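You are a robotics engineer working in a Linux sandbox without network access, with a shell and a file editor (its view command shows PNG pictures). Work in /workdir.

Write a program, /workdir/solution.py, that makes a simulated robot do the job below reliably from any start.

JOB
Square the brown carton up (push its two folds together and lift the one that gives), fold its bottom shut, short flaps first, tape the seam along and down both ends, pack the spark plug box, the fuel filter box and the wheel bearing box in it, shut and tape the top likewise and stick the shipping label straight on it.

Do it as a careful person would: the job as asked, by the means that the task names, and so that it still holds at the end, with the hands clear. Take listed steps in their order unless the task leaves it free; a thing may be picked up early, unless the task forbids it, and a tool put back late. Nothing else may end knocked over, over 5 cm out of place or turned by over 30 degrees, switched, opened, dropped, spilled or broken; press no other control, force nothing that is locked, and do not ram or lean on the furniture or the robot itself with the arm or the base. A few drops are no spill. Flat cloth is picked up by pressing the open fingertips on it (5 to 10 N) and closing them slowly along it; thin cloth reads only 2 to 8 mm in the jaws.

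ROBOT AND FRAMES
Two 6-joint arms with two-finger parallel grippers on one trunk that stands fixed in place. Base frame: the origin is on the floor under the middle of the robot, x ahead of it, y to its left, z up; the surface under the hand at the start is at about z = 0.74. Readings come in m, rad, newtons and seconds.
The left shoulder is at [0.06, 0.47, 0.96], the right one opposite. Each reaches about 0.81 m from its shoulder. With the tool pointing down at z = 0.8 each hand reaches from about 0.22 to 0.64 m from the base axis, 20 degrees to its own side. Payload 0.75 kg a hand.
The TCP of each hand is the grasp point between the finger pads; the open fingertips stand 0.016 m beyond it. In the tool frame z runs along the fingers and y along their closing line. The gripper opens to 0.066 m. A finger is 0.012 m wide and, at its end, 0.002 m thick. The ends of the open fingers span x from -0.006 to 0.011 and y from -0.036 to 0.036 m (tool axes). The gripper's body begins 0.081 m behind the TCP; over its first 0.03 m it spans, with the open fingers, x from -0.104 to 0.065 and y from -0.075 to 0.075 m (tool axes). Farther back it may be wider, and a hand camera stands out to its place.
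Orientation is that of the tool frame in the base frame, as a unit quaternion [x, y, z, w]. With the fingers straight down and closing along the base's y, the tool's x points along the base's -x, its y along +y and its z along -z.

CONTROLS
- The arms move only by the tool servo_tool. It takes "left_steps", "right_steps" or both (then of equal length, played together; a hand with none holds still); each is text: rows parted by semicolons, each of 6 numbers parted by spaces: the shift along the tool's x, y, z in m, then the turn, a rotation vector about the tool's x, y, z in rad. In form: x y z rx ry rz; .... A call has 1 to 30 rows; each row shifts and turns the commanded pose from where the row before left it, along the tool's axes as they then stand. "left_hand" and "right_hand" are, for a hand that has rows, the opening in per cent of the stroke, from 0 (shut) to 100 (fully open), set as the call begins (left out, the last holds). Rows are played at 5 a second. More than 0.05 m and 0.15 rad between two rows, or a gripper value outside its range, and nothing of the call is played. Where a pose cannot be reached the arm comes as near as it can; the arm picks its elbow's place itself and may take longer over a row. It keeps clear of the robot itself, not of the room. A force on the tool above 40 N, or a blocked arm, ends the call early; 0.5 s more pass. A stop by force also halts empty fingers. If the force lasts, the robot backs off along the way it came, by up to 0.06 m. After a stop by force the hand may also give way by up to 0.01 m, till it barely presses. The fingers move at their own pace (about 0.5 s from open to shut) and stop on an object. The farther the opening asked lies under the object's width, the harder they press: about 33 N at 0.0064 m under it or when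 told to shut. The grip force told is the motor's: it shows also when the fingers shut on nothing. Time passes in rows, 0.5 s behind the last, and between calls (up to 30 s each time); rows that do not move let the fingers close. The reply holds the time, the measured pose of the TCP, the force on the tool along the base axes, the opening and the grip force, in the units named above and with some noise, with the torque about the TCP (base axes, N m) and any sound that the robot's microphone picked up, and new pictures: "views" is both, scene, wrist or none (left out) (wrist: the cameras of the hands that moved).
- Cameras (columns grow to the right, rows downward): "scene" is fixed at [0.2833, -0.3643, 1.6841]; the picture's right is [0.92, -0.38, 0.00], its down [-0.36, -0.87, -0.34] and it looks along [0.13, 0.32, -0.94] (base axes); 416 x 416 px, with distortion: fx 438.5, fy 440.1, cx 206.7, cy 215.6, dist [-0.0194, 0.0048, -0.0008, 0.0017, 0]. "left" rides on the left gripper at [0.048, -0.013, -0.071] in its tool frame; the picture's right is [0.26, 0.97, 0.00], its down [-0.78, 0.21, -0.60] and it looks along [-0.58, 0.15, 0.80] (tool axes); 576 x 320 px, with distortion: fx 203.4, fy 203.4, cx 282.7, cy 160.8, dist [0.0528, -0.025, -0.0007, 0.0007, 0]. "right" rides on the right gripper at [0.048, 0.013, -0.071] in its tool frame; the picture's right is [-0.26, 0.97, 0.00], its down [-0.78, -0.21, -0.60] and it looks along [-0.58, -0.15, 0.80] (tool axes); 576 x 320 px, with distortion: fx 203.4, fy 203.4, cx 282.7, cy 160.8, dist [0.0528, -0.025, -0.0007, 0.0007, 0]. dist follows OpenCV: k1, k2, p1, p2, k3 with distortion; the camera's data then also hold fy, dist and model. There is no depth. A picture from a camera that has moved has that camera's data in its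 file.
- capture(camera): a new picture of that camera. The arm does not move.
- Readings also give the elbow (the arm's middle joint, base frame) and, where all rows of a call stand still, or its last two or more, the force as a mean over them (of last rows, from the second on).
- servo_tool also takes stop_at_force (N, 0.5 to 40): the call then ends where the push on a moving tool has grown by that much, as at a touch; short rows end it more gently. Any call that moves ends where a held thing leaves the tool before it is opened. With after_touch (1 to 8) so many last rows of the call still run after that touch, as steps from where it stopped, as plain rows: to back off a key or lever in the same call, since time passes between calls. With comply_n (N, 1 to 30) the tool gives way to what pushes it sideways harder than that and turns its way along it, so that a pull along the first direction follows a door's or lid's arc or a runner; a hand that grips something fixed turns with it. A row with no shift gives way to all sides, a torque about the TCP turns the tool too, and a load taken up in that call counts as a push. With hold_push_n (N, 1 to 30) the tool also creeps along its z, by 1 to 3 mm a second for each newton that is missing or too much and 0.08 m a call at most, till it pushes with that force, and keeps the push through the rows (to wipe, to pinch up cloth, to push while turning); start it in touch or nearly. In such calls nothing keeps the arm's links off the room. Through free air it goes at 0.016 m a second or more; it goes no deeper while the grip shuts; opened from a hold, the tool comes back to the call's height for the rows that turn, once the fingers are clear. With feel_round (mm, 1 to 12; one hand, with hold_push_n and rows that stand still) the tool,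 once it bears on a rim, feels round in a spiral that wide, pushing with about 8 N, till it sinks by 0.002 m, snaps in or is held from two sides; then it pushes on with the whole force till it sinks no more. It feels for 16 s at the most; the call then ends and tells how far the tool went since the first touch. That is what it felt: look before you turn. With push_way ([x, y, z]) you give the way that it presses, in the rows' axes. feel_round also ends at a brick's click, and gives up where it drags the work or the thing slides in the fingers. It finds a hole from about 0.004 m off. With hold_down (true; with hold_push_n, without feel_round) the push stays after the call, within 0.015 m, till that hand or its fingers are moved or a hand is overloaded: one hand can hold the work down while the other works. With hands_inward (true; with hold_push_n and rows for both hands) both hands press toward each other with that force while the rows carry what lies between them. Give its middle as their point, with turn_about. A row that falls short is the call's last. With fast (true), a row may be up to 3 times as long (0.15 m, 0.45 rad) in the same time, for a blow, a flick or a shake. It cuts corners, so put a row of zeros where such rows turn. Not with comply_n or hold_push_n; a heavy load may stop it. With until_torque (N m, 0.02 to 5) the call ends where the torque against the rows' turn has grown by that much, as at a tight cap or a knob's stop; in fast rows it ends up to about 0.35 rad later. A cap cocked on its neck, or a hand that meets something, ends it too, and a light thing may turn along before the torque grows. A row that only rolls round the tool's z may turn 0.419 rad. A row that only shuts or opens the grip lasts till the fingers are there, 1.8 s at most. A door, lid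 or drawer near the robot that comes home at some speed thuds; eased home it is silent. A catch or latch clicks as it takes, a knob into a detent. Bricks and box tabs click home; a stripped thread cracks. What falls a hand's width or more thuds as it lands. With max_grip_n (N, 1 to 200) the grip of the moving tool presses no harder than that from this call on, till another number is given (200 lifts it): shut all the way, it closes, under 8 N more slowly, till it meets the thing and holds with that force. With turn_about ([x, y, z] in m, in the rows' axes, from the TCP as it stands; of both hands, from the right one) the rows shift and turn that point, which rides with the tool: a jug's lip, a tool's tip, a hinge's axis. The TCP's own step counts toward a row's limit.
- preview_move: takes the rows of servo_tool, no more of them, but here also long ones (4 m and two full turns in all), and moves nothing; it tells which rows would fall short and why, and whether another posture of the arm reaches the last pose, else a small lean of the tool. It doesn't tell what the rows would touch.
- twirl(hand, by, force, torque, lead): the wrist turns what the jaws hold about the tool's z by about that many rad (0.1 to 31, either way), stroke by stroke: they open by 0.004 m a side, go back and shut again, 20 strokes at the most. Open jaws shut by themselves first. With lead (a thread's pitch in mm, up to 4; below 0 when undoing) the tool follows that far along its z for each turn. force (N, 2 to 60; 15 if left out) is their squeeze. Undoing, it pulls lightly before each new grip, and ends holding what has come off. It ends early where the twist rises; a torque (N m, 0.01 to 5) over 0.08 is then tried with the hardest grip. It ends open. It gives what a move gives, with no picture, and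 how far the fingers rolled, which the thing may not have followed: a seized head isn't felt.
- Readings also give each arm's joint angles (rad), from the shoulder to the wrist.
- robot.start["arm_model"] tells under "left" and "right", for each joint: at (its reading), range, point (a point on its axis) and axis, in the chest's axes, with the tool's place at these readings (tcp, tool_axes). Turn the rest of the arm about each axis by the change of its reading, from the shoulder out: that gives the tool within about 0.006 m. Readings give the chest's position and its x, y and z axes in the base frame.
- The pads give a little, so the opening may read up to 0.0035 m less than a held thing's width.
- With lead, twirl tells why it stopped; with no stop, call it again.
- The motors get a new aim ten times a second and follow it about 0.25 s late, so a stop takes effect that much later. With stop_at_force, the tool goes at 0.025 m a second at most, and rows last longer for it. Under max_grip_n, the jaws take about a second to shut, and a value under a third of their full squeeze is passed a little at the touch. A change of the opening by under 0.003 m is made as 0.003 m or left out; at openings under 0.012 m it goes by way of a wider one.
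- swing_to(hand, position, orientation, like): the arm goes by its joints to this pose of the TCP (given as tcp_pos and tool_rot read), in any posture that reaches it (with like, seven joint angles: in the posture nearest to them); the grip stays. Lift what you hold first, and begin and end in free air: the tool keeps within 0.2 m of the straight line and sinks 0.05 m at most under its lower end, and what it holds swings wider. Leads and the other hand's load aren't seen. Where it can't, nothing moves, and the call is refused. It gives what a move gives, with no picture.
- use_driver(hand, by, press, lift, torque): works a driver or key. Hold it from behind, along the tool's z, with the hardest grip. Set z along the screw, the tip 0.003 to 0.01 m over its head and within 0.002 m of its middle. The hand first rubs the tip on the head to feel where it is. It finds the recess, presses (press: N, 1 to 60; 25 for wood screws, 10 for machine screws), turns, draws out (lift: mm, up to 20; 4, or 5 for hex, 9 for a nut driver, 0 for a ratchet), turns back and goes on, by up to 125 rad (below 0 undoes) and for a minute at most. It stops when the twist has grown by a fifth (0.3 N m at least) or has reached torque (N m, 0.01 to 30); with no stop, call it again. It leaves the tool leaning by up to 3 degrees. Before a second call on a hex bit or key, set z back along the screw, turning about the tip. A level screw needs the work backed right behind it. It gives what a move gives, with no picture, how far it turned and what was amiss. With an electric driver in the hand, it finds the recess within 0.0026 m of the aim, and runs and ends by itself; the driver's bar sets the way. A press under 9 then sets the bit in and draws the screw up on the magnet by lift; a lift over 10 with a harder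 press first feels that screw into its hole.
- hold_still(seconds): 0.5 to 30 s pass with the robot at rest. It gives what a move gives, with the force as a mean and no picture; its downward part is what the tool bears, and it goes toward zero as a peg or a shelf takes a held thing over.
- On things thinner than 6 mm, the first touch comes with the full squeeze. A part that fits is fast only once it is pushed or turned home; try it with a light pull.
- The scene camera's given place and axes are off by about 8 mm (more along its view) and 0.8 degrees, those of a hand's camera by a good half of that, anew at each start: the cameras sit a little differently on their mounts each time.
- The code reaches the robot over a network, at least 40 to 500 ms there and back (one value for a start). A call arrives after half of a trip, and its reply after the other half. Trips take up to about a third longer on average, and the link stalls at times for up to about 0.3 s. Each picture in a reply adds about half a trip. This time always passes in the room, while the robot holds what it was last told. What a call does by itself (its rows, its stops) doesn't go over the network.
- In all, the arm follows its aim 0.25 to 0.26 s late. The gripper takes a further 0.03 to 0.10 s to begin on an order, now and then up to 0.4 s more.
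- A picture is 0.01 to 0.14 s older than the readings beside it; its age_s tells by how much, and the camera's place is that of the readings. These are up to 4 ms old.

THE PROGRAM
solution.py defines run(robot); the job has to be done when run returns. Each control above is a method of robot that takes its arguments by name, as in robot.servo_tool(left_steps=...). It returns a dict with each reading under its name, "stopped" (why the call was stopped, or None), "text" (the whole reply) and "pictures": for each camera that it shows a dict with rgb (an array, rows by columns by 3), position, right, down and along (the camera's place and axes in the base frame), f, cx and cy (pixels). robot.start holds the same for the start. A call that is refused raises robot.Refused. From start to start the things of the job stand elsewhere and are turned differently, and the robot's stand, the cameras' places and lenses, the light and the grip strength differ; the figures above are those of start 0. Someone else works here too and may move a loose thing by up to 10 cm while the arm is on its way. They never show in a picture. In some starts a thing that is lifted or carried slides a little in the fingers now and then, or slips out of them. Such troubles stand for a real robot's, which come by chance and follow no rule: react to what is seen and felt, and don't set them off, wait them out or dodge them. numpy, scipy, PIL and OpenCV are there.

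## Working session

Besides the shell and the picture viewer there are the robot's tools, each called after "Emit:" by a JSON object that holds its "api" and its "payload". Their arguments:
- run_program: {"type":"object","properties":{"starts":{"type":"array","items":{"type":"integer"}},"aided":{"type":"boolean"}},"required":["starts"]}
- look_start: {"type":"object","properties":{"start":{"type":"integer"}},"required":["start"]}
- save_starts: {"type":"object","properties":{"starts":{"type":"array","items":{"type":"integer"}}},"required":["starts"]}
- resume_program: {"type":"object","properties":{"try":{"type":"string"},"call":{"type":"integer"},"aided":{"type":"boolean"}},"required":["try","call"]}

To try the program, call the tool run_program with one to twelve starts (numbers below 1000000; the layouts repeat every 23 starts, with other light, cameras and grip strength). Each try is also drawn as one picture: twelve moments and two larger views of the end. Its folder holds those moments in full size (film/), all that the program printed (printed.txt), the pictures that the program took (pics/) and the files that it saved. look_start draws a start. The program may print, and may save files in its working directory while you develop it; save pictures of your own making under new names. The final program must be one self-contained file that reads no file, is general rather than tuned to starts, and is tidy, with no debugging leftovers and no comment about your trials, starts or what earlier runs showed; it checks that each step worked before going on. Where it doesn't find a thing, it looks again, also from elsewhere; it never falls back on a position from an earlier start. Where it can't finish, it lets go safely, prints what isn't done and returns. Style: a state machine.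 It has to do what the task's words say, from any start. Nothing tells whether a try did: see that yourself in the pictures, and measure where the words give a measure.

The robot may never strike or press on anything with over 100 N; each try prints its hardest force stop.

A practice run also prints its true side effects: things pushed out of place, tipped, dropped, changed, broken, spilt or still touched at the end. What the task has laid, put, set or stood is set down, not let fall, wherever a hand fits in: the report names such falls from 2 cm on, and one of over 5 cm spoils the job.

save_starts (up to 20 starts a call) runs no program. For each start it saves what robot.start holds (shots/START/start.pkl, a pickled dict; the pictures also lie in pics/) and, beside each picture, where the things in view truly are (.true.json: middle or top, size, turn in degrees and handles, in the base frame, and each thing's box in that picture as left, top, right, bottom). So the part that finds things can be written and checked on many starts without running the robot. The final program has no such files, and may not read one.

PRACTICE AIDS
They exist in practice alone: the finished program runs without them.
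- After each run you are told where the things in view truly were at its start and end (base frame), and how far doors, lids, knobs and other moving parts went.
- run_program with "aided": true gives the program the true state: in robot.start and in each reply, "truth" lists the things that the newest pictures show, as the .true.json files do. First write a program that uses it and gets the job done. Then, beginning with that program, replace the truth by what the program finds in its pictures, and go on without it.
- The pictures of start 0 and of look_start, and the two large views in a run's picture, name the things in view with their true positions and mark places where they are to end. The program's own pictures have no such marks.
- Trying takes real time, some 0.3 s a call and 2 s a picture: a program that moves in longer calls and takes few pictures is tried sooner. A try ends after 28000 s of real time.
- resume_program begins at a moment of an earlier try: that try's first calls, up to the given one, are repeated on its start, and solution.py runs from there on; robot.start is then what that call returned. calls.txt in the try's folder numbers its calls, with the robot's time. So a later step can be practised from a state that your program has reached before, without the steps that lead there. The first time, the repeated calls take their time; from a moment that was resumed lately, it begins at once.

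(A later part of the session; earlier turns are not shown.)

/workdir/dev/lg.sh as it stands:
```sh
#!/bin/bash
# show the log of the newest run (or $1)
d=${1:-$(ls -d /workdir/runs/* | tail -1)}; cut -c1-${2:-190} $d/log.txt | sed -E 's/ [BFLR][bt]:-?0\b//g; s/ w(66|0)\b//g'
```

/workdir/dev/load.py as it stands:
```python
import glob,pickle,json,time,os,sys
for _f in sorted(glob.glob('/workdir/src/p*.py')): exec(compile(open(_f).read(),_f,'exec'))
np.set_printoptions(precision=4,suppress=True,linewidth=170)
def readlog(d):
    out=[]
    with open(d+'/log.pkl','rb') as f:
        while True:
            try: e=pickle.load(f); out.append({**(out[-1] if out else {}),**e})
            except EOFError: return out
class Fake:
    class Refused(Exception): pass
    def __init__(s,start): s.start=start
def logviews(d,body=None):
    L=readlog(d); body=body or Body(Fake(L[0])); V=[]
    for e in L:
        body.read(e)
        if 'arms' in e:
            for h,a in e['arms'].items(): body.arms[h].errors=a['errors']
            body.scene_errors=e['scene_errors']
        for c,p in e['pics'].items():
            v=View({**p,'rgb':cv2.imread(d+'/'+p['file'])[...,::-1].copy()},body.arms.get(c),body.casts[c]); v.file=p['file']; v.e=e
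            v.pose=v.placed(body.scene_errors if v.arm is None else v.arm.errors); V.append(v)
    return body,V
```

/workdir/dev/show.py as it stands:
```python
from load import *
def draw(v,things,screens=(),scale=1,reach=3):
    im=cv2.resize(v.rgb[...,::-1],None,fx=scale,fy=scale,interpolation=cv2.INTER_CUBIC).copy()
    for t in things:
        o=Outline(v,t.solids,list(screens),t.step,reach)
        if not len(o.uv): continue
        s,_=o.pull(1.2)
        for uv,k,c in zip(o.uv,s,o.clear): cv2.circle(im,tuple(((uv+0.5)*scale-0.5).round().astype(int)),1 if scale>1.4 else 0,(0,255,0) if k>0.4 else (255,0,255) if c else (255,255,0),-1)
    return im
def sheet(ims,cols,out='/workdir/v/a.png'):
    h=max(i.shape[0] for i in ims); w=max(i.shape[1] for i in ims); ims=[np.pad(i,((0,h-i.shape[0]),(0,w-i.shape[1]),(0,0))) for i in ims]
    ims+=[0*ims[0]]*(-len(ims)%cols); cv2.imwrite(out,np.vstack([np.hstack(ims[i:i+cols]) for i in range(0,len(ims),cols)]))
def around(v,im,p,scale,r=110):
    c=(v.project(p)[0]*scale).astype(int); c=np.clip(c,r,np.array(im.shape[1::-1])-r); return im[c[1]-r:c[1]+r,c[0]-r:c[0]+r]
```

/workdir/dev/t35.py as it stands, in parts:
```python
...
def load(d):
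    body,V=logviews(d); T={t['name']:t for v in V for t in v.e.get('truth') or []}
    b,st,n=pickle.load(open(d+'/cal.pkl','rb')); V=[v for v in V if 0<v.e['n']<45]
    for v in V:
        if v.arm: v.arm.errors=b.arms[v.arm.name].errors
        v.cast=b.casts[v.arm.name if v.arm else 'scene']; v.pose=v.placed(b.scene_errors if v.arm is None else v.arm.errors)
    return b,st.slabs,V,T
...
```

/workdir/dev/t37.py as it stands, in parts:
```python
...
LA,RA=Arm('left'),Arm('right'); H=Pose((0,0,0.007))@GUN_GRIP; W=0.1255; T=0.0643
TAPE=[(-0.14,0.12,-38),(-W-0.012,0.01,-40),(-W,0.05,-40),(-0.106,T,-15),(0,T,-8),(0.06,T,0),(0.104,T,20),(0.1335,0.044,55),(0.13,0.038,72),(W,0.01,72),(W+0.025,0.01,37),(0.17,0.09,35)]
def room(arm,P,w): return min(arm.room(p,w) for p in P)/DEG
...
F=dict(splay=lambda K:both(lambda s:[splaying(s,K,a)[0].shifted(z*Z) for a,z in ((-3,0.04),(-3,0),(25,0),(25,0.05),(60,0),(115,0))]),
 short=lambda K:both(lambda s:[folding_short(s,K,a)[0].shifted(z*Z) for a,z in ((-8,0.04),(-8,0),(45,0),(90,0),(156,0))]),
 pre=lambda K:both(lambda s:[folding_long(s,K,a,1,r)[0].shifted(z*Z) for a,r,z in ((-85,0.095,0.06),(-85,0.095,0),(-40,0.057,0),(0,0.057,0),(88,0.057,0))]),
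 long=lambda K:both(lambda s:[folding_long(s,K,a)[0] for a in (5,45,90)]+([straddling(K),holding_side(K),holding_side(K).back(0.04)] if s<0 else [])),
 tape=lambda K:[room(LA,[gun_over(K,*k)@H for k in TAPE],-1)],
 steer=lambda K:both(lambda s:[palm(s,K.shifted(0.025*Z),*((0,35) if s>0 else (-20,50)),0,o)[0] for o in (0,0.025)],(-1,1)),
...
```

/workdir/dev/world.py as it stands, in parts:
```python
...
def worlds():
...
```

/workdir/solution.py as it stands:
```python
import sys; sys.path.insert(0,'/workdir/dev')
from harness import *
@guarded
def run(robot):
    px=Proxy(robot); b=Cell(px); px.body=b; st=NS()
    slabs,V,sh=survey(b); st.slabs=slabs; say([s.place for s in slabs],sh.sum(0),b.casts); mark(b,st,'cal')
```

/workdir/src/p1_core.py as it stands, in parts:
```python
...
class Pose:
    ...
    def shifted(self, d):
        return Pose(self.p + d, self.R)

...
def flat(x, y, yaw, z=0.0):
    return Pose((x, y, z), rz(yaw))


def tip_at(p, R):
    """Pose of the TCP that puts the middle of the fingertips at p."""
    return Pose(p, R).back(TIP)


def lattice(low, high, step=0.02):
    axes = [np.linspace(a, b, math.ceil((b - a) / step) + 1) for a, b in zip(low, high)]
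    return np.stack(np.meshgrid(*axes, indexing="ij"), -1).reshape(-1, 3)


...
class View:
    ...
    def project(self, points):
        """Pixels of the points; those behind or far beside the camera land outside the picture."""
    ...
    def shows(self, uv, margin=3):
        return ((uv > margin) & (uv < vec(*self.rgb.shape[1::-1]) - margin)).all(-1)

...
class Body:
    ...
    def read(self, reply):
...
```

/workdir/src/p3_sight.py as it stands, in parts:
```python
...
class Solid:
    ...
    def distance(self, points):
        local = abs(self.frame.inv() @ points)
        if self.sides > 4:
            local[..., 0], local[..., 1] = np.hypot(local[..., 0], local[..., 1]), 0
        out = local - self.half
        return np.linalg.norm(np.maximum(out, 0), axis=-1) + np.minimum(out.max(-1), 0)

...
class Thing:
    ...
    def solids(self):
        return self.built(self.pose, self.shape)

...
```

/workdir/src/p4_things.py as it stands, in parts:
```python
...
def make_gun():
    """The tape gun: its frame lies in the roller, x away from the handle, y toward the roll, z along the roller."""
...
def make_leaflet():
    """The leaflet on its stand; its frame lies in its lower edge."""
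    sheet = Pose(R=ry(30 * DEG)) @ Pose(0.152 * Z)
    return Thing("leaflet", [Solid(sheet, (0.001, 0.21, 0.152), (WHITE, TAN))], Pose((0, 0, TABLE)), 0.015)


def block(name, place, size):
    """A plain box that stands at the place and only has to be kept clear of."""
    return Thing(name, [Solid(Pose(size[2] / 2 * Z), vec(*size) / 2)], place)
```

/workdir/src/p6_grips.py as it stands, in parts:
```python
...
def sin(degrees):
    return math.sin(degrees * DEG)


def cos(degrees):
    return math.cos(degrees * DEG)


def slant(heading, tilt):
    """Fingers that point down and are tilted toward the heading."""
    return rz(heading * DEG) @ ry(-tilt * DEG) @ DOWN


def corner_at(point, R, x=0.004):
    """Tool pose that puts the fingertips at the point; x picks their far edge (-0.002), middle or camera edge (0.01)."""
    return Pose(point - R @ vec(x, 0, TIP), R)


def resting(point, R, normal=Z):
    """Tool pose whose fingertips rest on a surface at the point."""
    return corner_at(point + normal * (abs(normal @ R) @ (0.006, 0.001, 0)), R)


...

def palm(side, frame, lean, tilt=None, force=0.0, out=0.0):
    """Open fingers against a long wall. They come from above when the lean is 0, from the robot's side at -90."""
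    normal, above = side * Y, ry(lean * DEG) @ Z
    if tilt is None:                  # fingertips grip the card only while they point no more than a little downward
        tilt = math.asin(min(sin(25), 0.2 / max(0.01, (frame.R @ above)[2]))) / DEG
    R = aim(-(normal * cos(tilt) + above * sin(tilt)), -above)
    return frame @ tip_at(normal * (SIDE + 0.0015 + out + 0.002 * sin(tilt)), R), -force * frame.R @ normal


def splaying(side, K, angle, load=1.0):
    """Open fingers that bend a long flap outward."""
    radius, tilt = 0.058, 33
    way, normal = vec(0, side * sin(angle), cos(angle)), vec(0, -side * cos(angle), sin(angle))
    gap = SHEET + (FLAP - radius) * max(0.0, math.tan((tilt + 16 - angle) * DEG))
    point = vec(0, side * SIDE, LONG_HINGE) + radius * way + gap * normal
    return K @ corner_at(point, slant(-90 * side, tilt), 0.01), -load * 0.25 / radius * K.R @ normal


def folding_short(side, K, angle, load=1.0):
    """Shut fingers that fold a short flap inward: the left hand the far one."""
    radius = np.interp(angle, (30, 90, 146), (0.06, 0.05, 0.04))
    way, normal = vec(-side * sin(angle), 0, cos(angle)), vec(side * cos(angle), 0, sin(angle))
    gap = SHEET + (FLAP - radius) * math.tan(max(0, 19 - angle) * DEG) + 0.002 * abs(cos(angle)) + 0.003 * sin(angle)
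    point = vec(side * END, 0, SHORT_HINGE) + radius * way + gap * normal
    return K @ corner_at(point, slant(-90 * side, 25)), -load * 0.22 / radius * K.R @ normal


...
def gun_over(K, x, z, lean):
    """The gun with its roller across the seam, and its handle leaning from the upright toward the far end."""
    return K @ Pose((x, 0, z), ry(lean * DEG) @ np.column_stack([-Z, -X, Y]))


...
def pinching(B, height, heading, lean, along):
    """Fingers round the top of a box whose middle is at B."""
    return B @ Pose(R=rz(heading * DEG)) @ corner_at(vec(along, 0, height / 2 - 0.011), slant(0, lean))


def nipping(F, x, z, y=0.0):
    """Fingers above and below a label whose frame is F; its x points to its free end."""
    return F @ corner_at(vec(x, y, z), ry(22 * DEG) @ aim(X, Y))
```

```bash
cd /workdir && dev/lg.sh runs/016_start20 200; dev/lg.sh runs/040_start20 200;  dev/lg.sh runs/041_start20 200; ls runs/016_start20
```

```text
83 a 90 22 l e[-1, -1, 0] F[-1, 4, -7] r e[-2, 2, 2] F[0, -3, -5] |  Bw:89 Lw:91 Rw:91 C[0.466, 0.038, 0.784] y-90 t22
84 a 115 35 l e[-2, -1, 0] F[0, 2, -6] r e[-2, 2, -1] F[14, 9, 0] |  Bw:65 Lw:115 Rw:115 C[0.465, 0.008, 0.806] y-90 t36
85 a 130 41 l e[-1, -1, 0] F[-10, 8, 2] r e[-2, 2, 1] F[9, 5, -1] |  Bw:50 Lw:130 Rw:130 C[0.464, -0.008, 0.815] y-90 t42
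86 a 140 45 l e[2, 5, -1] F[-11, 14, 3] r e[2, -5, -2] F[12, 3, -1] |  Bw:45 Lw:135 Rw:135 C[0.468, -0.019, 0.82] y-90 t46
87  l e[2, 5, -1] F[-11, 14, 3] r e[2, -5, -2] F[12, 3, -1] |  Bw:45 Lw:135 Rw:135 C[0.468, -0.019, 0.82] y-90 t46
MARK a140 call 87 t 123.7 wall 12
88 a 125 27 l e[-1, 0, 1] F[3, 1, 3] r e[0, 2, 4] F[-8, -8, 2] |  Bw:55 Lw:125 Rw:125 C[0.464, -0.008, 0.793] y-91 t28
89 a 112 12 l e[0, 1, -1] F[-2, 2, 4] r e[0, 1, 5] F[-10, -9, 1] |  Bw:69 Lw:111 Rw:111 C[0.465, -0.004, 0.765] y-91 t12
90 a 102 0 l e[0, 0, 1] F[-8, 4, 6] r e[0, 2, 6] F[-12, -10, 0] |  Bw:77 Lw:103 Rw:103 C[0.465, -0.003, 0.748] y-91 t3
91  l e[0, 0, 1] F[-8, 4, 6] r e[0, 2, 6] F[-12, -10, 0] |  Bw:77 Lw:103 Rw:103 C[0.465, -0.003, 0.748] y-91 t3
MARK a102 call 91 t 129.9 wall 21
92 a 92 0 l e[0, 0, 1] F[-9, 4, 5] r e[-1, 1, 3] F[13, 11, 2] |  Bw:87 Lw:93 Rw:93 C[0.465, -0.003, 0.748] y-91 t3
94 off l e[-1, -1, 1] F[8, -5, -9] r e[-1, 1, 0] F[12, 9, -1] |  Bw:100 Lw:80 Rw:80 C[0.465, -0.003, 0.742] y-91 t0
97 later l e[-1, 1, 2] F[7, -2, -5] r e[1, -1, 4] F[3, 2, -4] |  Bw:100 Lw:80 Rw:80 C[0.465, -0.003, 0.742] y-91 t0
MARK sq call 97 t 142.0 wall 32
88  l e[3, 4, 0] F[-12, 14, 4] r e[2, -5, -2] F[13, 3, -1] |  Bw:45 Lw:135 Rw:135 C[0.468, -0.019, 0.82] y-90 t46
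89 a 120 45 l e[-1, -1, 0] F[9, -4, -5] r e[-1, 2, 0] F[12, 7, -2] |  Bw:60 Lw:120 Rw:120 C[0.454, 0.008, 0.819] y-90 t45
90 a 105 50 l e[0, 1, 0] F[10, -5, -2] r e[0, 1, 4] F[3, 0, 3] |  Bw:76 Lw:104 Rw:104 C[0.44, 0.05, 0.823] y-89 t48
91 a 95 58 l e[0, 1, 0] F[8, -4, -2] r e[0, -1, 0] F[2, -2, 5] |  Bw:87 Lw:93 Rw:93 C[0.431, 0.086, 0.831] y-90 t55
92 a 88 70 l e[1, 1, 4] F[0, 3, -4] r e[2, -2, 0] F[-7, -8, 4] |  Bw:94 Lw:86 Rw:86 C[0.432, 0.107, 0.844] y-90 t68
93 a 84 81 l e[2, 0, 6] F[-9, 7, 2] r e[2, -4, -1] F[-8, -11, 4] |  Bw:95 Lw:85 Rw:85 C[0.433, 0.109, 0.85] y-90 t78
95 off l e[0, -1, 2] F[11, -7, -1] r e[-2, 0, 0] F[8, 6, -7] |  Bw:106 Lw:74 Rw:74 C[0.433, 0.116, 0.849] y-90 t74
98 rest l e[0, -2, 0] F[8, 1, 4] r e[2, 0, -2] F[7, -1, 3] |  C[0.433, 0.116, 0.849] y-90 t74
MARK lying call 98 t 141.7 wall 25
Traceback (most recent call last):
  File "/workdir/dev/harness.py", line 48, in run
    try: f(robot)
         ~^^^^^^^
  File "solution.py", line 23, in run
    T=b.robot.fresh; c0=vec(*T['brown carton']['centre']); c1=vec(*T['brown carton back wall']['centre']); yaw=(T['brown carton']['yaw']+90)*DEG; say(c0,c1,yaw)
                                                                   ~^^^^^^^^^^^^^^^^^^^^^^^^^^
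KeyError: 'brown carton back wall'

99  l e[0, -1, 0] F[7, 2, 4] r e[1, -1, -1] F[6, -1, 1] |  C[0.433, 0.116, 0.849] y-90 t74
(np.float64(0.025125812922024596), 'blue')
103 touch l e[1, 1, -1] F[-6, 7, 6] r e[1, -1, 0] F[-6, -8, 5] |  Bw:95 Lw:85 Rw:85 C[0.434, 0.095, 0.853] y-90 t85
105 squeezed l e[-1, -3, -1] F[-5, 18, 8] r e[0, 2, 0] F[-8, -20, 7] |  Bw:90 Lw:90 Rw:90 C[0.432, 0.094, 0.853] y87 t90
MARK held call 105 t 154.7 wall 11
107 s 0.5 l e[-2, -2, -3] F[-3, 13, -7] r e[-1, 3, 2] F[-5, -14, -2] |  Bw:88 Lw:92 Rw:92 C[0.416, 0.105, 0.923] y180 t90
108 s 1.0 l e[-2, -3, -1] F[-10, 15, 4] r e[-1, 2, 0] F[-8, -15, 4] |  Bw:89 Lw:91 Rw:91 C[0.416, 0.104, 0.882] y-180 t89
109 turned l e[-2, -3, -1] F[-10, 15, 4] r e[-1, 2, 0] F[-8, -15, 4] |  Bw:89 Lw:91 Rw:91 C[0.416, 0.104, 0.882] y-180 t89
110 down l e[-1, -3, 0] F[-9, 16, 5] r e[-1, 2, 1] F[-9, -17, 4] |  Bw:89 Lw:91 Rw:91 C[0.416, 0.104, 0.866] y-180 t89
113 off l e[0, -1, 0] F[9, -4, -7] r e[0, 0, 1] F[8, 5, -8] |  Bw:90 Lw:90 Rw:90 C[0.419, 0.104, 0.866] y-180 t90
117 rest l e[1, -2, 0] F[8, 1, 4] r e[0, -1, -1] F[8, 0, 3] |  C[0.419, 0.104, 0.866] y-180 t90
MARK up call 117 t 178.2 wall 38
a102.pkl
a140.pkl
calls.txt
film
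film.png
log.pkl
log.txt
p0082_scene.png
p0087_scene.png
p0091_scene.png
p0094_scene.png
p0097_scene.png
pics
printed.txt
solution.py
sq.pkl
```

```bash
cd /workdir && tail -n +2 runs/015_start20/solution.py; dev/lg.sh runs/015_start20 170 | head -30; dev/lg.sh runs/014_start20 170 | head -30; python3 - <<'E'
import json,glob
t=json.load(open('/workdir/shots/20/pics/000_scene.true.json')); print([k for k in t]); 
for x in t['things']:
    if 'label' in x['name'] or 'left top' in x['name']: print(x)
E
```

```text
from harness import *
@guarded
def run(robot):
    b,st=begin(robot,'012_start20/open'); L,R=b.left,b.right
    snap(b,'start')
    c=b.robot.truth['brown carton']; yaw=(c['yaw']+90)*DEG; C=flat(*c['centre'][:2],yaw,TABLE)@Pose((0,-0.075,0))
    def fork(side,y,z,tilt):
        Rt=aim(vec(0,-side*math.sin(tilt),-math.cos(tilt)),side*Y)
        return C@Pose(vec(0,y,z+max(0,0.012*math.sin(tilt)-z))-Rt@vec(-0.002,0,TIP),Rt)
    def both(a,out=0,ph=None):
        f=np.interp(a,[35,115],[0,35])*DEG if ph is None else ph*DEG; y0=np.interp(a,[30,90],[-0.035,-0.07]); tl=np.interp(a,[25,70,115],[16,30,38])*DEG
        a*=DEG; s=math.sin(a/2)
        return {L:fork(1,y0+0.22*math.cos(f)+0.002*s+out,0.22*math.sin(f)+0.001,tl),
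                R:fork(-1,y0-0.148*math.cos(a-f)-0.003*s-out,-0.001+0.15*math.sin(a-f),8*DEG)}
    u=C.R[:,1]; last=5
    for a,F in ((8,24),(14,15),(22,9),(30,6),(45,4),(60,3),(75,3),(90,3),(105,3),(115,3)):
        P=[both(x) for x in np.linspace(last,a,4)[1:]]; last=a
        b.move({L:[p[L] for p in P],R:[p[R] for p in P]},speed=0.04,push={L:-F*u-(4 if a<40 else 0)*Z,R:F*u}); rep(b,'a %d'%a)
        if a in (60,90,115): snap(b,''); mark(b,st,'a%d'%a)
    for a in (105,95,85,75):
        b.move(both(a),speed=0.03,push={L:0*u,R:0*u}); rep(b,'back %d'%a)
    snap(b,'75')
    b.move(both(75,0.03,0),speed=0.03); snap(b,'off')
    b.call('hold_still',seconds=5); snap(b,'later'); mark(b,st,'sq')
75 start l e[0, 1, -3] F[-9, 30, 8] r e[1, 0, -1] F[2, -25, -7] |  Bw:176 Lw:4 Rw:4 C[0.467, 0.102, 0.742] y-90 t0
76 a 8 l e[1, 0, -2] F[-8, 28, 4] r e[1, 1, 1] F[3, -22, -5] |  Bw:172 Lw:8 Rw:8 C[0.467, 0.102, 0.742] y-90 t0
77 a 14 l e[1, 0, -2] F[-4, 17, 4] r e[0, 2, 3] F[2, -13, -5] |  Bw:164 Lw:16 Rw:16 C[0.467, 0.101, 0.742] y-90 t0
78 a 22 l e[1, 0, -2] F[-3, 10, 1] r e[-1, 1, 2] F[0, -10, -5] |  Bw:157 Lw:23 Rw:23 C[0.467, 0.1, 0.742] y-90 t0
79 a 30 l e[1, -1, -2] F[13, 0, 3] r e[0, 1, 2] F[0, -7, -5] |  Bw:148 Lw:32 Rw:32 C[0.467, 0.1, 0.742] y-90 t0
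80 a 45 l e[-2, 1, -2] F[10, -1, -8] r e[-1, 1, 1] F[0, -4, -5] |  Bw:135 Lw:45 Rw:45 C[0.465, 0.092, 0.749] y-90 t4
81 a 60 l e[-1, -1, -1] F[11, -3, -6] r e[0, 0, 2] F[-1, -3, -6] |  Bw:120 Lw:60 Rw:60 C[0.466, 0.081, 0.762] y-90 t10
82  l e[-1, -1, -1] F[11, -3, -6] r e[0, 0, 2] F[-1, -3, -6] |  Bw:120 Lw:60 Rw:60 C[0.466, 0.081, 0.762] y-90 t10
MARK a60 call 82 t 116.9 wall 18
83 a 75 l e[-2, 1, -2] F[-1, 4, -7] r e[0, 1, 4] F[-6, -7, -3] |  Bw:105 Lw:75 Rw:75 C[0.466, 0.07, 0.776] y-90 t16
84 a 90 l e[-1, -1, 0] F[0, 2, -8] r e[-1, 1, 1] F[-11, -12, -2] |  Bw:89 Lw:91 Rw:91 C[0.466, 0.056, 0.787] y-90 t24
85  l e[-1, -1, 0] F[0, 2, -8] r e[-1, 1, 1] F[-11, -12, -2] |  Bw:89 Lw:91 Rw:91 C[0.466, 0.056, 0.787] y-90 t24
MARK a90 call 85 t 121.1 wall 26
86 a 105 l e[-2, -2, -1] F[-1, 2, -7] r e[-2, 2, 1] F[-13, -14, -3] |  Bw:74 Lw:106 Rw:106 C[0.465, 0.05, 0.798] y-90 t31
87 a 115 l e[-2, -2, -1] F[3, 0, -5] r e[-2, 3, 1] F[-12, -14, -3] |  Bw:64 Lw:116 Rw:116 C[0.465, 0.046, 0.806] y-90 t35
88  l e[-2, -2, -1] F[3, 0, -5] r e[-2, 3, 1] F[-12, -14, -3] |  Bw:64 Lw:116 Rw:116 C[0.465, 0.046, 0.807] y-90 t36
MARK a115 call 88 t 124.8 wall 32
89 back 105 l e[0, 2, -2] F[-1, 0, 2] r e[0, -1, -2] F[14, 12, -1] |  Bw:77 Lw:103 Rw:103 C[0.467, 0.053, 0.798] y-90 t30
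90 back 95 l e[0, 2, -2] F[2, 0, 3] r e[0, -1, 0] F[14, 12, 1] |  Bw:87 Lw:93 Rw:93 C[0.468, 0.057, 0.79] y-90 t26
91 back 85 l e[0, 0, -1] F[2, -1, 3] r e[0, 0, 0] F[13, 11, 0] |  Bw:96 Lw:84 Rw:84 C[0.467, 0.062, 0.783] y-90 t22
92 back 75 l e[0, 1, 0] F[3, -2, 4] r e[0, 0, 0] F[14, 11, -1] |  Bw:117 Lw:63 Rw:63 C[0.467, 0.075, 0.743] y-90 t1
93 75 l e[0, 1, 0] F[3, -2, 4] r e[0, 0, 0] F[14, 11, -1] |  Bw:123 Lw:57 Rw:57 C[0.467, 0.075, 0.742] y-90 t0
95 off l e[-1, 0, 0] F[3, -1, 3] r e[0, -1, 0] F[-12, -9, -2] |  Bw:124 Lw:56 Rw:56 C[0.467, 0.075, 0.742] y-90 t0
97 later l e[0, 1, -2] F[3, -3, 4] r e[0, 0, 0] F[-4, -5, 0] |  Bw:124 Lw:56 Rw:56 C[0.467, 0.075, 0.742] y-90 t0
MARK sq call 97 t 140.7 wall 54
75 start l e[0, 1, -3] F[-9, 30, 8] r e[1, 0, -1] F[2, -25, -7] |  Bw:176 Lw:4 Rw:4 C[0.467, 0.102, 0.742] y-90 t0
76 a 8 l e[0, 1, -3] F[-6, 20, 6] r e[1, 1, 1] F[1, -15, -6] |  Bw:171 Lw:9 Rw:9 C[0.467, 0.102, 0.742] y-90 t0
77 a 14 l e[1, 0, -2] F[-4, 11, 4] r e[0, 0, 1] F[0, -8, -6] |  Bw:168 Lw:12 Rw:12 C[0.467, 0.101, 0.744] y-90 t1
78 a 22 l e[1, 0, -2] F[-2, 7, 5] r e[1, -4, 0] F[-1, -8, -5] |  Bw:170 Lw:10 Rw:10 C[0.468, 0.101, 0.751] y-90 t5
79 a 30 l e[1, 1, -3] F[-5, 8, 5] r e[3, -7, 1] F[-2, -10, -4] |  Bw:170 Lw:10 Rw:10 C[0.469, 0.103, 0.757] y-90 t8
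80 a 40 l e[2, 3, -3] F[-4, 7, 7] r e[6, -11, 1] F[-1, -9, -4] |  Bw:158 Lw:22 Rw:22 C[0.47, 0.103, 0.755] y-89 t7
81 40 l e[2, 3, -3] F[-4, 7, 7] r e[6, -11, 1] F[-1, -9, -4] |  Bw:153 Lw:27 Rw:27 C[0.469, 0.103, 0.752] y-90 t5
MARK a40 call 81 t 114.4 wall 14
82 left off l e[0, 3, -3] F[10, -3, -7] r e[2, -3, 2] F[6, 3, -3] |  Bw:159 Lw:21 Rw:21 C[0.467, 0.114, 0.763] y-90 t6
85 a 50 l e[-1, 0, -1] F[4, 0, 1] r e[0, -1, 1] F[-11, -9, 0] |  Bw:178 Ft:1 Rb:1 Rw:2 C[0.467, 0.124, 0.742] y-90 t0
86 a 60 l e[-2, 1, -2] F[4, 0, 1] r e[-1, 0, 0] F[-12, -12, -1] |  Bw:178 Ft:1 Rb:1 Rw:2 C[0.467, 0.124, 0.742] y-90 t0
87 a 70 l e[-2, 1, -1] F[4, 0, 0] r e[0, -1, 0] F[-13, -13, -2] |  Bw:178 Ft:1 Lw:2 Rb:1 Rw:2 C[0.467, 0.124, 0.742] y-90 t0
88 a 80 l e[-2, 1, -1] F[4, 1, 0] r e[0, -1, 2] F[-16, -15, -3] |  Bw:178 Ft:1 Lt:-1 Lw:2 Rb:1 Rw:2 C[0.467, 0.124, 0.742] y-90 t0
89 a 90 l e[-2, 1, -1] F[4, 0, 1] r e[-1, -1, 1] F[-11, -10, -1] |  Bw:178 Ft:1 Lt:-1 Lw:2 Rb:1 Rw:2 C[0.467, 0.124, 0.742] y-90 t0
90 90 l e[-2, 1, -1] F[4, 0, 1] r e[-1, -1, 1] F[-11, -10, -1] |  Bw:178 Ft:1 Lt:-1 Lw:2 Rb:1 Rw:2 C[0.467, 0.124, 0.742] y-90 t0
92 back l e[-2, 1, -1] F[4, 1, 0] r e[-1, -1, 1] F[16, 16, 1] |  Bw:178 Ft:1 Lt:-1 Lw:2 Rb:1 Rw:2 C[0.467, 0.124, 0.742] y-90 t0
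94 later l e[-3, 0, -2] F[2, 1, 1] r e[-1, -2, 0] F[13, 13, 0] |  Bw:178 Ft:1 Lt:-1 Lw:2 Rb:1 Rw:2 C[0.467, 0.124, 0.742] y-90 t0
['time_s', 'things']
{'name': 'shipping label', 'centre': [0.56, -0.315, 0.821], 'size': [0.076, 0.114, 0.0], 'yaw': -90.0, 'tilt': 0, 'foot_top_z': [0.82, 0.822], 'box': [154, 130, 201, 148]}
{'name': 'label feeder', 'centre': [0.586, -0.315, 0.783], 'size': [0.12, 0.118, 0.075], 'yaw': -90.0, 'tilt': 0, 'foot_top_z': [0.746, 0.821], 'box': [142, 127, 193, 175]}
{'name': 'brown carton left top flap', 'centre': [0.55, 0.14, 0.748], 'handles': [[0.58, 0.14, 0.748]], 'moves': 'turns', 'axis': [0.0, 1.0, -0.03], 'pivot': [0.512, 0.14, 0.748], 'now': 0.0, 'shut_open': [90.0, 0.0], 'box': [99, 253, 160, 316]}
```

```bash
cd /workdir && python3 - <<'E'
import re
s=open('src/p6_grips.py').read()
s=s.replace("    radius, tilt = 0.058, 33\n","    radius, tilt = 0.058, np.interp(angle, (30, 115), (33, 18 if side > 0 else 33))\n")
open('src/p6_grips.py','w').write(s)
E
cat > dev/t39.py <<'E'
from t37 import *
WD=pickle.load(open('/workdir/dev/worlds.pkl','rb')); gun=make_gun(); stand=block("stand", flat(0, 0, 0, TABLE), (0.34, 1.4, 0.095)).solids[0]
ring=np.vstack([gun.cloud]+[vec(-0.106,0.06,z)+0.053*(rz(a)@X) for a in np.arange(0,6.3,0.2) for z in (-0.027,0.027)])
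def gaps(K):
    P=np.vstack([np.vstack([gun_over(K,*k)@ring,(gun_over(K,*k)@H)@HAND_BODY]) for k in TAPE]); o=[]
    for s,w in WD.items():
        l=make_leaflet(); l.pose=Pose(*w['leaflet']); o.append(l.solids[0].distance(P).min())
    return min(o)*1000,stand.distance(P).min()*1000
for z,S in ((0.866,[(0.392,0.028,30),(0.40,0.02,30),(0.40,0.02,27)]),(0.7923,[(x,y,h) for h in (30,34,38,42) for x,y in ((0.40,0.02),(0.41,0.0),(0.41,0.02),(0.425,0.0),(0.425,0.02))])):
  for x,y,h in S:
    K=flat(x,y,h*DEG,z)
    print(x,y,h,'leaf %.0f stand %.0f'%gaps(K),*[n+' '+','.join('%d'%v for v in F[n](K)) for n in ('splay','short','pre','long','tape')],
      'palm',[ round(RA.room(palm(-1,flat(x,y,h*DEG,max(z,0.8223)),l,None,0,0.012)[0],-1)/DEG) for l in (-20,0,20)])
E
cd dev && python3 t39.py
```

```text
0.392 0.028 30 leaf 41 stand 31 splay 31,19 short 38,36 pre 27,34 long 26,31 tape 21 palm [15, 12, 9]
0.4 0.02 30 leaf 31 stand 31 splay 32,18 short 36,37 pre 27,35 long 27,31 tape 20 palm [15, 12, 8]
0.4 0.02 27 leaf 12 stand 31 splay 33,25 short 34,37 pre 27,32 long 27,30 tape 20 palm [17, 15, 12]
0.4 0.02 30 leaf 3 stand -31 splay 19,22 short 29,32 pre 21,30 long 21,24 tape 15 palm [9, 6, 3]
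0.41 0.0 30 leaf -0 stand -23 splay 20,22 short 26,33 pre 21,30 long 21,25 tape 12 palm [9, 6, 2]
0.41 0.02 30 leaf 1 stand -23 splay 19,20 short 28,30 pre 22,29 long 22,23 tape 13 palm [7, 4, 0]
0.425 0.0 30 leaf -1 stand -14 splay 21,19 short 23,31 pre 23,28 long 23,22 tape 9 palm [6, 3, -1]
0.425 0.02 30 leaf -1 stand -14 splay 20,17 short 26,28 pre 24,26 long 23,20 tape 10 palm [4, 1, -4]
0.4 0.02 34 leaf 27 stand -23 splay 18,18 short 28,31 pre 21,27 long 21,21 tape 18 palm [5, 1, -3]
0.41 0.0 34 leaf 7 stand -18 splay 19,18 short 27,32 pre 21,26 long 21,22 tape 16 palm [5, 1, -4]
0.41 0.02 34 leaf 20 stand -18 splay 18,16 short 29,29 pre 22,25 long 22,20 tape 17 palm [3, -1, -7]
0.425 0.0 34 leaf -1 stand -8 splay 20,15 short 25,30 pre 23,24 long 23,19 tape 14 palm [1, -3, -10]
0.425 0.02 34 leaf 12 stand -8 splay 19,11 short 27,27 pre 23,22 long 23,17 tape 15 palm [-1, -6, -57]
0.4 0.02 38 leaf 47 stand -18 splay 17,14 short 26,30 pre 21,23 long 21,18 tape 22 palm [0, -5, -57]
0.41 0.0 38 leaf 31 stand -12 splay 19,14 short 28,31 pre 21,22 long 21,18 tape 20 palm [0, -6, -57]
0.41 0.02 38 leaf 38 stand -12 splay 18,7 short 27,28 pre 22,21 long 22,16 tape 20 palm [-3, -10, -57]
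0.425 0.0 38 leaf 22 stand -0 splay 20,1 short 26,29 pre 22,19 long 22,15 tape 18 palm [-5, -15, -57]
0.425 0.02 38 leaf 25 stand -0 splay 18,-57 short 29,26 pre 23,18 long 23,12 tape 18 palm [-9, -57, -57]
0.4 0.02 42 leaf 58 stand -10 splay 18,-57 short 24,29 pre 20,18 long 20,14 tape 22 palm [-8, -57, -57]
0.41 0.0 42 leaf 48 stand -3 splay 20,-57 short 28,30 pre 20,18 long 21,15 tape 19 palm [-8, -57, -57]
0.41 0.02 42 leaf 50 stand -3 splay 18,-57 short 26,27 pre 21,16 long 21,12 tape 22 palm [-15, -57, -57]
0.425 0.0 42 leaf 35 stand 12 splay 20,-57 short 28,28 pre 21,14 long 22,10 tape 19 palm [-57, -57, -57]
0.425 0.02 42 leaf 38 stand 12 splay 19,-57 short 27,25 pre 23,12 long 23,6 tape 22 palm [-57, -57, -57]
```

```bash
cd /workdir && ls runs/076_start20/film runs/072_start20/film runs/071_start20/film; cat dev/mont.py dev/crop.py; python3 - <<'E'
import sys; sys.path.insert(0,'dev')
from t35 import *
b,slabs,V,T=load('/workdir/runs/077_start0')
S=[]
for v in V:
    uv=v.project(lattice((0.0,-0.3,0.83),(0.17,0.3,0.83),0.02)); S.append(v.shows(uv).mean())
print(np.round(S,2))
ims=[]
for i in np.argsort(S)[::-1][:4]:
    v=V[i]; im=v.rgb[...,::-1].copy(); im=(255*(im/255.)**0.6).astype(np.uint8)
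    for y in np.arange(-0.4,0.41,0.1):
        u=v.project(vec(0.17,y,0.833))[0]; cv2.circle(im,tuple(u.astype(int)),2,(0,0,255),-1)
    ims.append(im)
sheet(ims,2)
E
```

```text
runs/071_start20/film:
00_687s.png
01_725s.png
02_725s.png
03_764s.png
04_767s.png
05_769s.png
06_769s.png
07_771s.png
08_774s.png
09_782s.png
10_782s.png
11_782s.png

runs/072_start20/film:
00_767s.png
01_769s.png
02_779s.png
03_779s.png
04_783s.png
05_787s.png
06_801s.png
07_818s.png
08_830s.png
09_830s.png
10_834s.png
11_834s.png

runs/076_start20/film:
00_864s.png
01_899s.png
02_902s.png
03_904s.png
04_915s.png
05_917s.png
06_917s.png
07_919s.png
08_921s.png
09_928s.png
10_936s.png
11_942s.png
import sys,cv2,numpy as np,glob,os
# usage: mont.py out scale cols files...
out,sc,cols=sys.argv[1],float(sys.argv[2]),int(sys.argv[3])
fs=[f for a in sys.argv[4:] for f in sorted(glob.glob(a))]
ims=[]
for f in fs:
    im=cv2.resize(cv2.imread(f),None,fx=sc,fy=sc,interpolation=cv2.INTER_CUBIC if sc>1 else cv2.INTER_AREA)
    cv2.putText(im,os.path.basename(f)[:-4],(3,14),0,0.5,(0,255,255),1); ims.append(im)
rows=[]
for i in range(0,len(ims),cols):
    r=ims[i:i+cols]; H=max(a.shape[0] for a in r)
    rows.append(np.hstack([np.pad(a,((0,H-a.shape[0]),(0,2),(0,0))) for a in r]))
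W=max(r.shape[1] for r in rows)
im=np.vstack([np.pad(r,((0,2),(0,W-r.shape[1]),(0,0))) for r in rows])
cv2.imwrite(out,im); print(im.shape,len(fs))
import sys,cv2,numpy as np,glob,os
# crop.py out scale cols x0 y0 x1 y1 globs
out,sc,cols=sys.argv[1],float(sys.argv[2]),int(sys.argv[3]); x0,y0,x1,y1=map(int,sys.argv[4:8])
fs=[f for a in sys.argv[8:] for f in sorted(glob.glob(a))]
ims=[]
for f in fs:
    im=cv2.resize(cv2.imread(f)[y0:y1,x0:x1],None,fx=sc,fy=sc,interpolation=cv2.INTER_CUBIC); cv2.putText(im,os.path.basename(f)[:-4],(3,14),0,0.5,(0,255,255),1); ims.append(np.pad(im,((0,2),(0,2),(0,0))))
while len(ims)%cols: ims.append(ims[0]*0)
cv2.imwrite(out,np.vstack([np.hstack(ims[i:i+cols]) for i in range(0,len(ims),cols)]))
[0.91 0.91 0.86 0.28 0.21 0.8  0.83 0.   0.   0.   0.   0.   0.   0.61 0.49 0.   0.   0.91 0.89 0.15 0.06]
```

View /workdir/v/a.png

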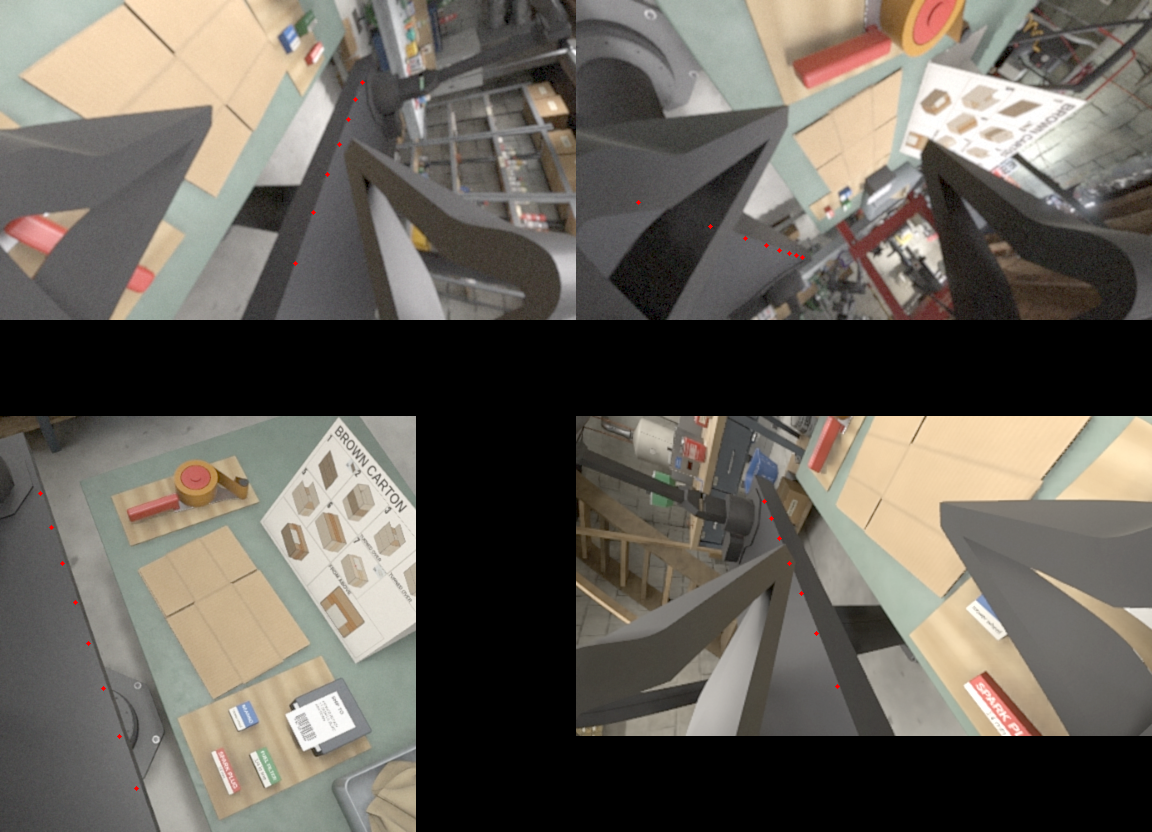

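```bash
cd /workdir && cat > dev/t40.py <<'E'
from t37 import *
def J(a,p,w):
    q=a.ik(p,w); return None if q is None else ((q/DEG).round().astype(int).tolist(),round(a.room(p,w)/DEG))
for h in (0,20,42):
  for l in (-20,0,20):
    K=flat(0.42,0.0,h*DEG,0.825); print(h,l,J(RA,palm(-1,K,l)[0],1),J(RA,palm(-1,K,l)[0],-1),J(LA,palm(1,K,l)[0],-1))
for p in (-90,-60,-30):
    K=Pose((0.42,0,0.87),ry(p*DEG))@Pose(0.03*Z); print('pitch',p,J(RA,palm(-1,K,20)[0],1),J(RA,palm(-1,K,0)[0],1))
K=flat(0.425,0.0,42*DEG,0.7923)
for a in (-3,60,115): print(a,J(RA,splaying(-1,K,a)[0].shifted(0.04*Z*(a<0)),1),J(RA,splaying(-1,K,a)[0],1))
E
cd dev && python3 t40.py
```

```text
0 -20 ([28, 44, 109, 114, 65, -175], 0) ([28, 44, 109, -66, -65, 5], 26) ([28, 44, 109, -66, -65, 5], 26)
0 0 ([27, 45, 105, 108, 67, -151], 24) ([27, 45, 105, -72, -67, 29], 25) ([27, 45, 105, -72, -67, 29], 25)
0 20 ([26, 47, 102, 102, 69, -128], 23) ([26, 47, 102, -78, -69, 52], 23) ([26, 47, 102, -78, -69, 52], 23)
20 -20 ([23, 54, 82, 88, 76, -156], 16) ([23, 54, 82, -92, -76, 24], 16) ([40, 39, 125, -29, -64, -12], 31)
20 0 ([23, 57, 77, 84, 80, -133], 13) ([23, 57, 77, -96, -80, 47], 13) ([37, 39, 123, -36, -64, 11], 31)
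20 20 ([23, 59, 72, 81, 83, -110], 11) ([23, 59, 72, -99, -83, 70], 11) ([35, 40, 121, -44, -64, 34], 30)
42 -20 ([24, 81, 25, 75, 100, -129], -11) ([24, 81, 25, -105, -100, 51], -11) ([60, 38, 127, 17, -65, -25], 32)
42 0 None None ([57, 38, 128, 10, -65, -2], 32)
42 20 None None ([54, 38, 128, 2, -65, 20], 32)
pitch -90 ([39, 32, 128, 149, 64, 119], 26) ([39, 38, 127, 153, 77, 97], 22)
pitch -60 ([32, 30, 120, 122, 61, 164], 11) ([37, 28, 126, 141, 57, 134], 34)
pitch -30 ([28, 32, 113, 109, 63, -156], 19) ([29, 30, 116, 115, 61, 180], -5)
-3 None ([37, 60, 25, 33, 97, -92], 10)
60 None None
115 ([29, 69, 23, 32, 96, -102], 1) ([29, 69, 23, 32, 96, -102], 1)
```

```bash
cd /workdir && python3 - <<'E'
s=open('src/p6_grips.py').read()
a=s.index('def palm('); b=s.index('def folding_short(')
s=s[:a]+'''def skew(side, K):
    """How far the right hand stays behind the carton's turn, to spare its reach."""
    return -0.55 * math.atan2(-K.R[0, 1], K.R[1, 1]) if side < 0 else 0.0


def palm(side, K, lean, force=0.0, out=0.0):
    """Fingertips against a long wall; they grip the card only while they point no more than a little downward."""
    normal, above = K.R @ (side * Y), K.R @ ry(lean * DEG) @ Z
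    tilt = math.asin(min(sin(25), 0.2 / max(0.01, above[2]))) / DEG
    R = rz(skew(side, K)) @ aim(-(normal * cos(tilt) + above * sin(tilt)), -above)
    return tip_at(K.p + normal * (SIDE + 0.0015 + out + 0.002 * sin(tilt)), R), -force * normal


def splaying(side, K, angle, load=1.0):
    """Shut fingers that bend a long flap outward."""
    radius, tilt = 0.058, np.interp(angle, (30, 115), (33, 18 if side > 0 else 33))
    way, normal = vec(0, side * sin(angle), cos(angle)), vec(0, -side * cos(angle), sin(angle))
    gap = SHEET + (FLAP - radius) * max(0.0, math.tan((tilt + 16 - angle) * DEG))
    point = vec(0, side * SIDE, LONG_HINGE) + radius * way + gap * normal
    return K @ corner_at(point, slant(-90 * side + skew(side, K) / DEG, tilt), 0.01), -load * 0.25 / radius * K.R @ normal


'''+s[b:]
open('src/p6_grips.py','w').write(s)
E
cat > dev/t41.py <<'E'
from t37 import *
WD=pickle.load(open('/workdir/dev/worlds.pkl','rb')); gun=make_gun(); stand=block("stand", flat(0, 0, 0, TABLE), (0.34, 1.4, 0.095)).solids[0]
ring=np.vstack([gun.cloud]+[vec(-0.106,0.06,z)+0.053*(rz(a)@X) for a in np.arange(0,6.3,0.2) for z in (-0.027,0.027)])
def gaps(K):
    P=np.vstack([np.vstack([gun_over(K,*k)@ring,(gun_over(K,*k)@H)@HAND_BODY]) for k in TAPE]); o=[]
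    for s,w in WD.items():
        l=make_leaflet(); l.pose=Pose(*w['leaflet']); o.append(l.solids[0].distance(P).min())
    return min(o)*1000,stand.distance(P).min()*1000
def pack(K):
    return room(RA,[pinching(K@Pose((x,y,z+h/2)),h,0,l,al) for x,y,h,l,al in ((0.024,0.014,0.026,10,-0.01),(0.02,-0.026,0.034,10,-0.004),(-0.046,0,0.024,0,0.008)) for z in (-0.043,0.125)],1)
def label(K): return room(RA,[nipping(K,x,LID+z,-0.03) for x,z in ((-0.024,0.07),(-0.042,0.01),(-0.1,0.04))],-1), room(LA,[K@resting(vec(x,-0.03,LID),slant(-90,35)) for x in (-0.04,0.04)],1)
for z,S in ((0.866,[(0.392,0.028,30),(0.40,0.02,30),(0.41,0.01,33)]),(0.7923,[(x,y,h) for h in (40,44,48) for x,y in ((0.41,0.0),(0.41,-0.02),(0.425,0.0),(0.425,-0.02),(0.435,-0.01))])):
  for x,y,h in S:
    K=flat(x,y,h*DEG,z)
    print(x,y,h,'leaf %.0f stand %.0f'%gaps(K),*[n+' '+','.join('%d'%v for v in F[n](K)) for n in ('splay','short','pre','long','tape')],
      'palm',[ round(RA.room(palm(-1,flat(x,y,h*DEG,max(z,0.8223)),l,0,0.03)[0],-1)/DEG) for l in (0,20)],'pack %d'%pack(K),'label %d,%d'%label(K))
E
cd dev && python3 t41.py
```

```text
0.392 0.028 30 leaf 41 stand 31 splay 31,35 short 38,36 pre 27,34 long 26,31 tape 21 palm [22, 20] pack -57 label 27,27
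0.4 0.02 30 leaf 31 stand 31 splay 32,34 short 36,37 pre 27,35 long 27,31 tape 20 palm [22, 19] pack -57 label 25,28
0.41 0.01 33 leaf 35 stand 32 splay 32,31 short 34,36 pre 28,33 long 28,27 tape 19 palm [19, 17] pack -57 label 20,30
0.41 0.0 40 leaf 43 stand -6 splay 19,22 short 28,31 pre 20,20 long 21,17 tape 21 palm [10, 7] pack 12 label 22,20
0.41 -0.02 40 leaf 31 stand -6 splay 21,24 short 27,33 pre 19,21 long 20,19 tape 18 palm [11, 8] pack 16 label 23,23
0.425 0.0 40 leaf 30 stand 6 splay 20,19 short 27,29 pre 21,17 long 22,13 tape 19 palm [7, 4] pack -57 label 21,22
0.425 -0.02 40 leaf 21 stand 6 splay 21,22 short 25,31 pre 20,18 long 22,16 tape 18 palm [9, 6] pack 14 label 22,24
0.435 -0.01 40 leaf 21 stand 16 splay 21,18 short 24,29 pre 21,15 long 23,12 tape 18 palm [6, 3] pack -57 label 20,24
0.41 0.0 44 leaf 53 stand 4 splay 20,20 short 27,30 pre 19,15 long 20,12 tape 17 palm [8, 4] pack 12 label 20,20
0.41 -0.02 44 leaf 54 stand 4 splay 22,22 short 28,32 pre 17,17 long 20,15 tape 13 palm [9, 6] pack 16 label 21,23
0.425 0.0 44 leaf 40 stand 18 splay 21,16 short 28,27 pre 20,11 long 22,6 tape 17 palm [5, 1] pack -57 label 19,22
0.425 -0.02 44 leaf 41 stand 18 splay 22,19 short 26,30 pre 18,13 long 21,10 tape 13 palm [6, 3] pack 14 label 20,24
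0.435 -0.01 44 leaf 32 stand 20 splay 22,15 short 26,27 pre 20,9 long 23,4 tape 15 palm [3, -1] pack 4 label 19,24
0.41 0.0 48 leaf 67 stand 17 splay 22,17 short 26,28 pre 18,9 long 20,4 tape 12 palm [5, 1] pack 13 label 19,20
0.41 -0.02 48 leaf 64 stand 17 splay 24,19 short 28,31 pre 16,11 long 20,9 tape 8 palm [6, 3] pack 17 label 21,23
0.425 0.0 48 leaf 55 stand 20 splay 22,13 short 28,26 pre 19,3 long 22,-57 tape 12 palm [2, -3] pack -57 label 18,22
0.425 -0.02 48 leaf 51 stand 20 splay 24,16 short 27,29 pre 17,6 long 21,0 tape 8 palm [3, -1] pack 14 label 20,24
0.435 -0.01 48 leaf 44 stand 20 splay 23,12 short 27,26 pre 19,-57 long 23,-57 tape 10 palm [0, -5] pack -57 label 18,24
```

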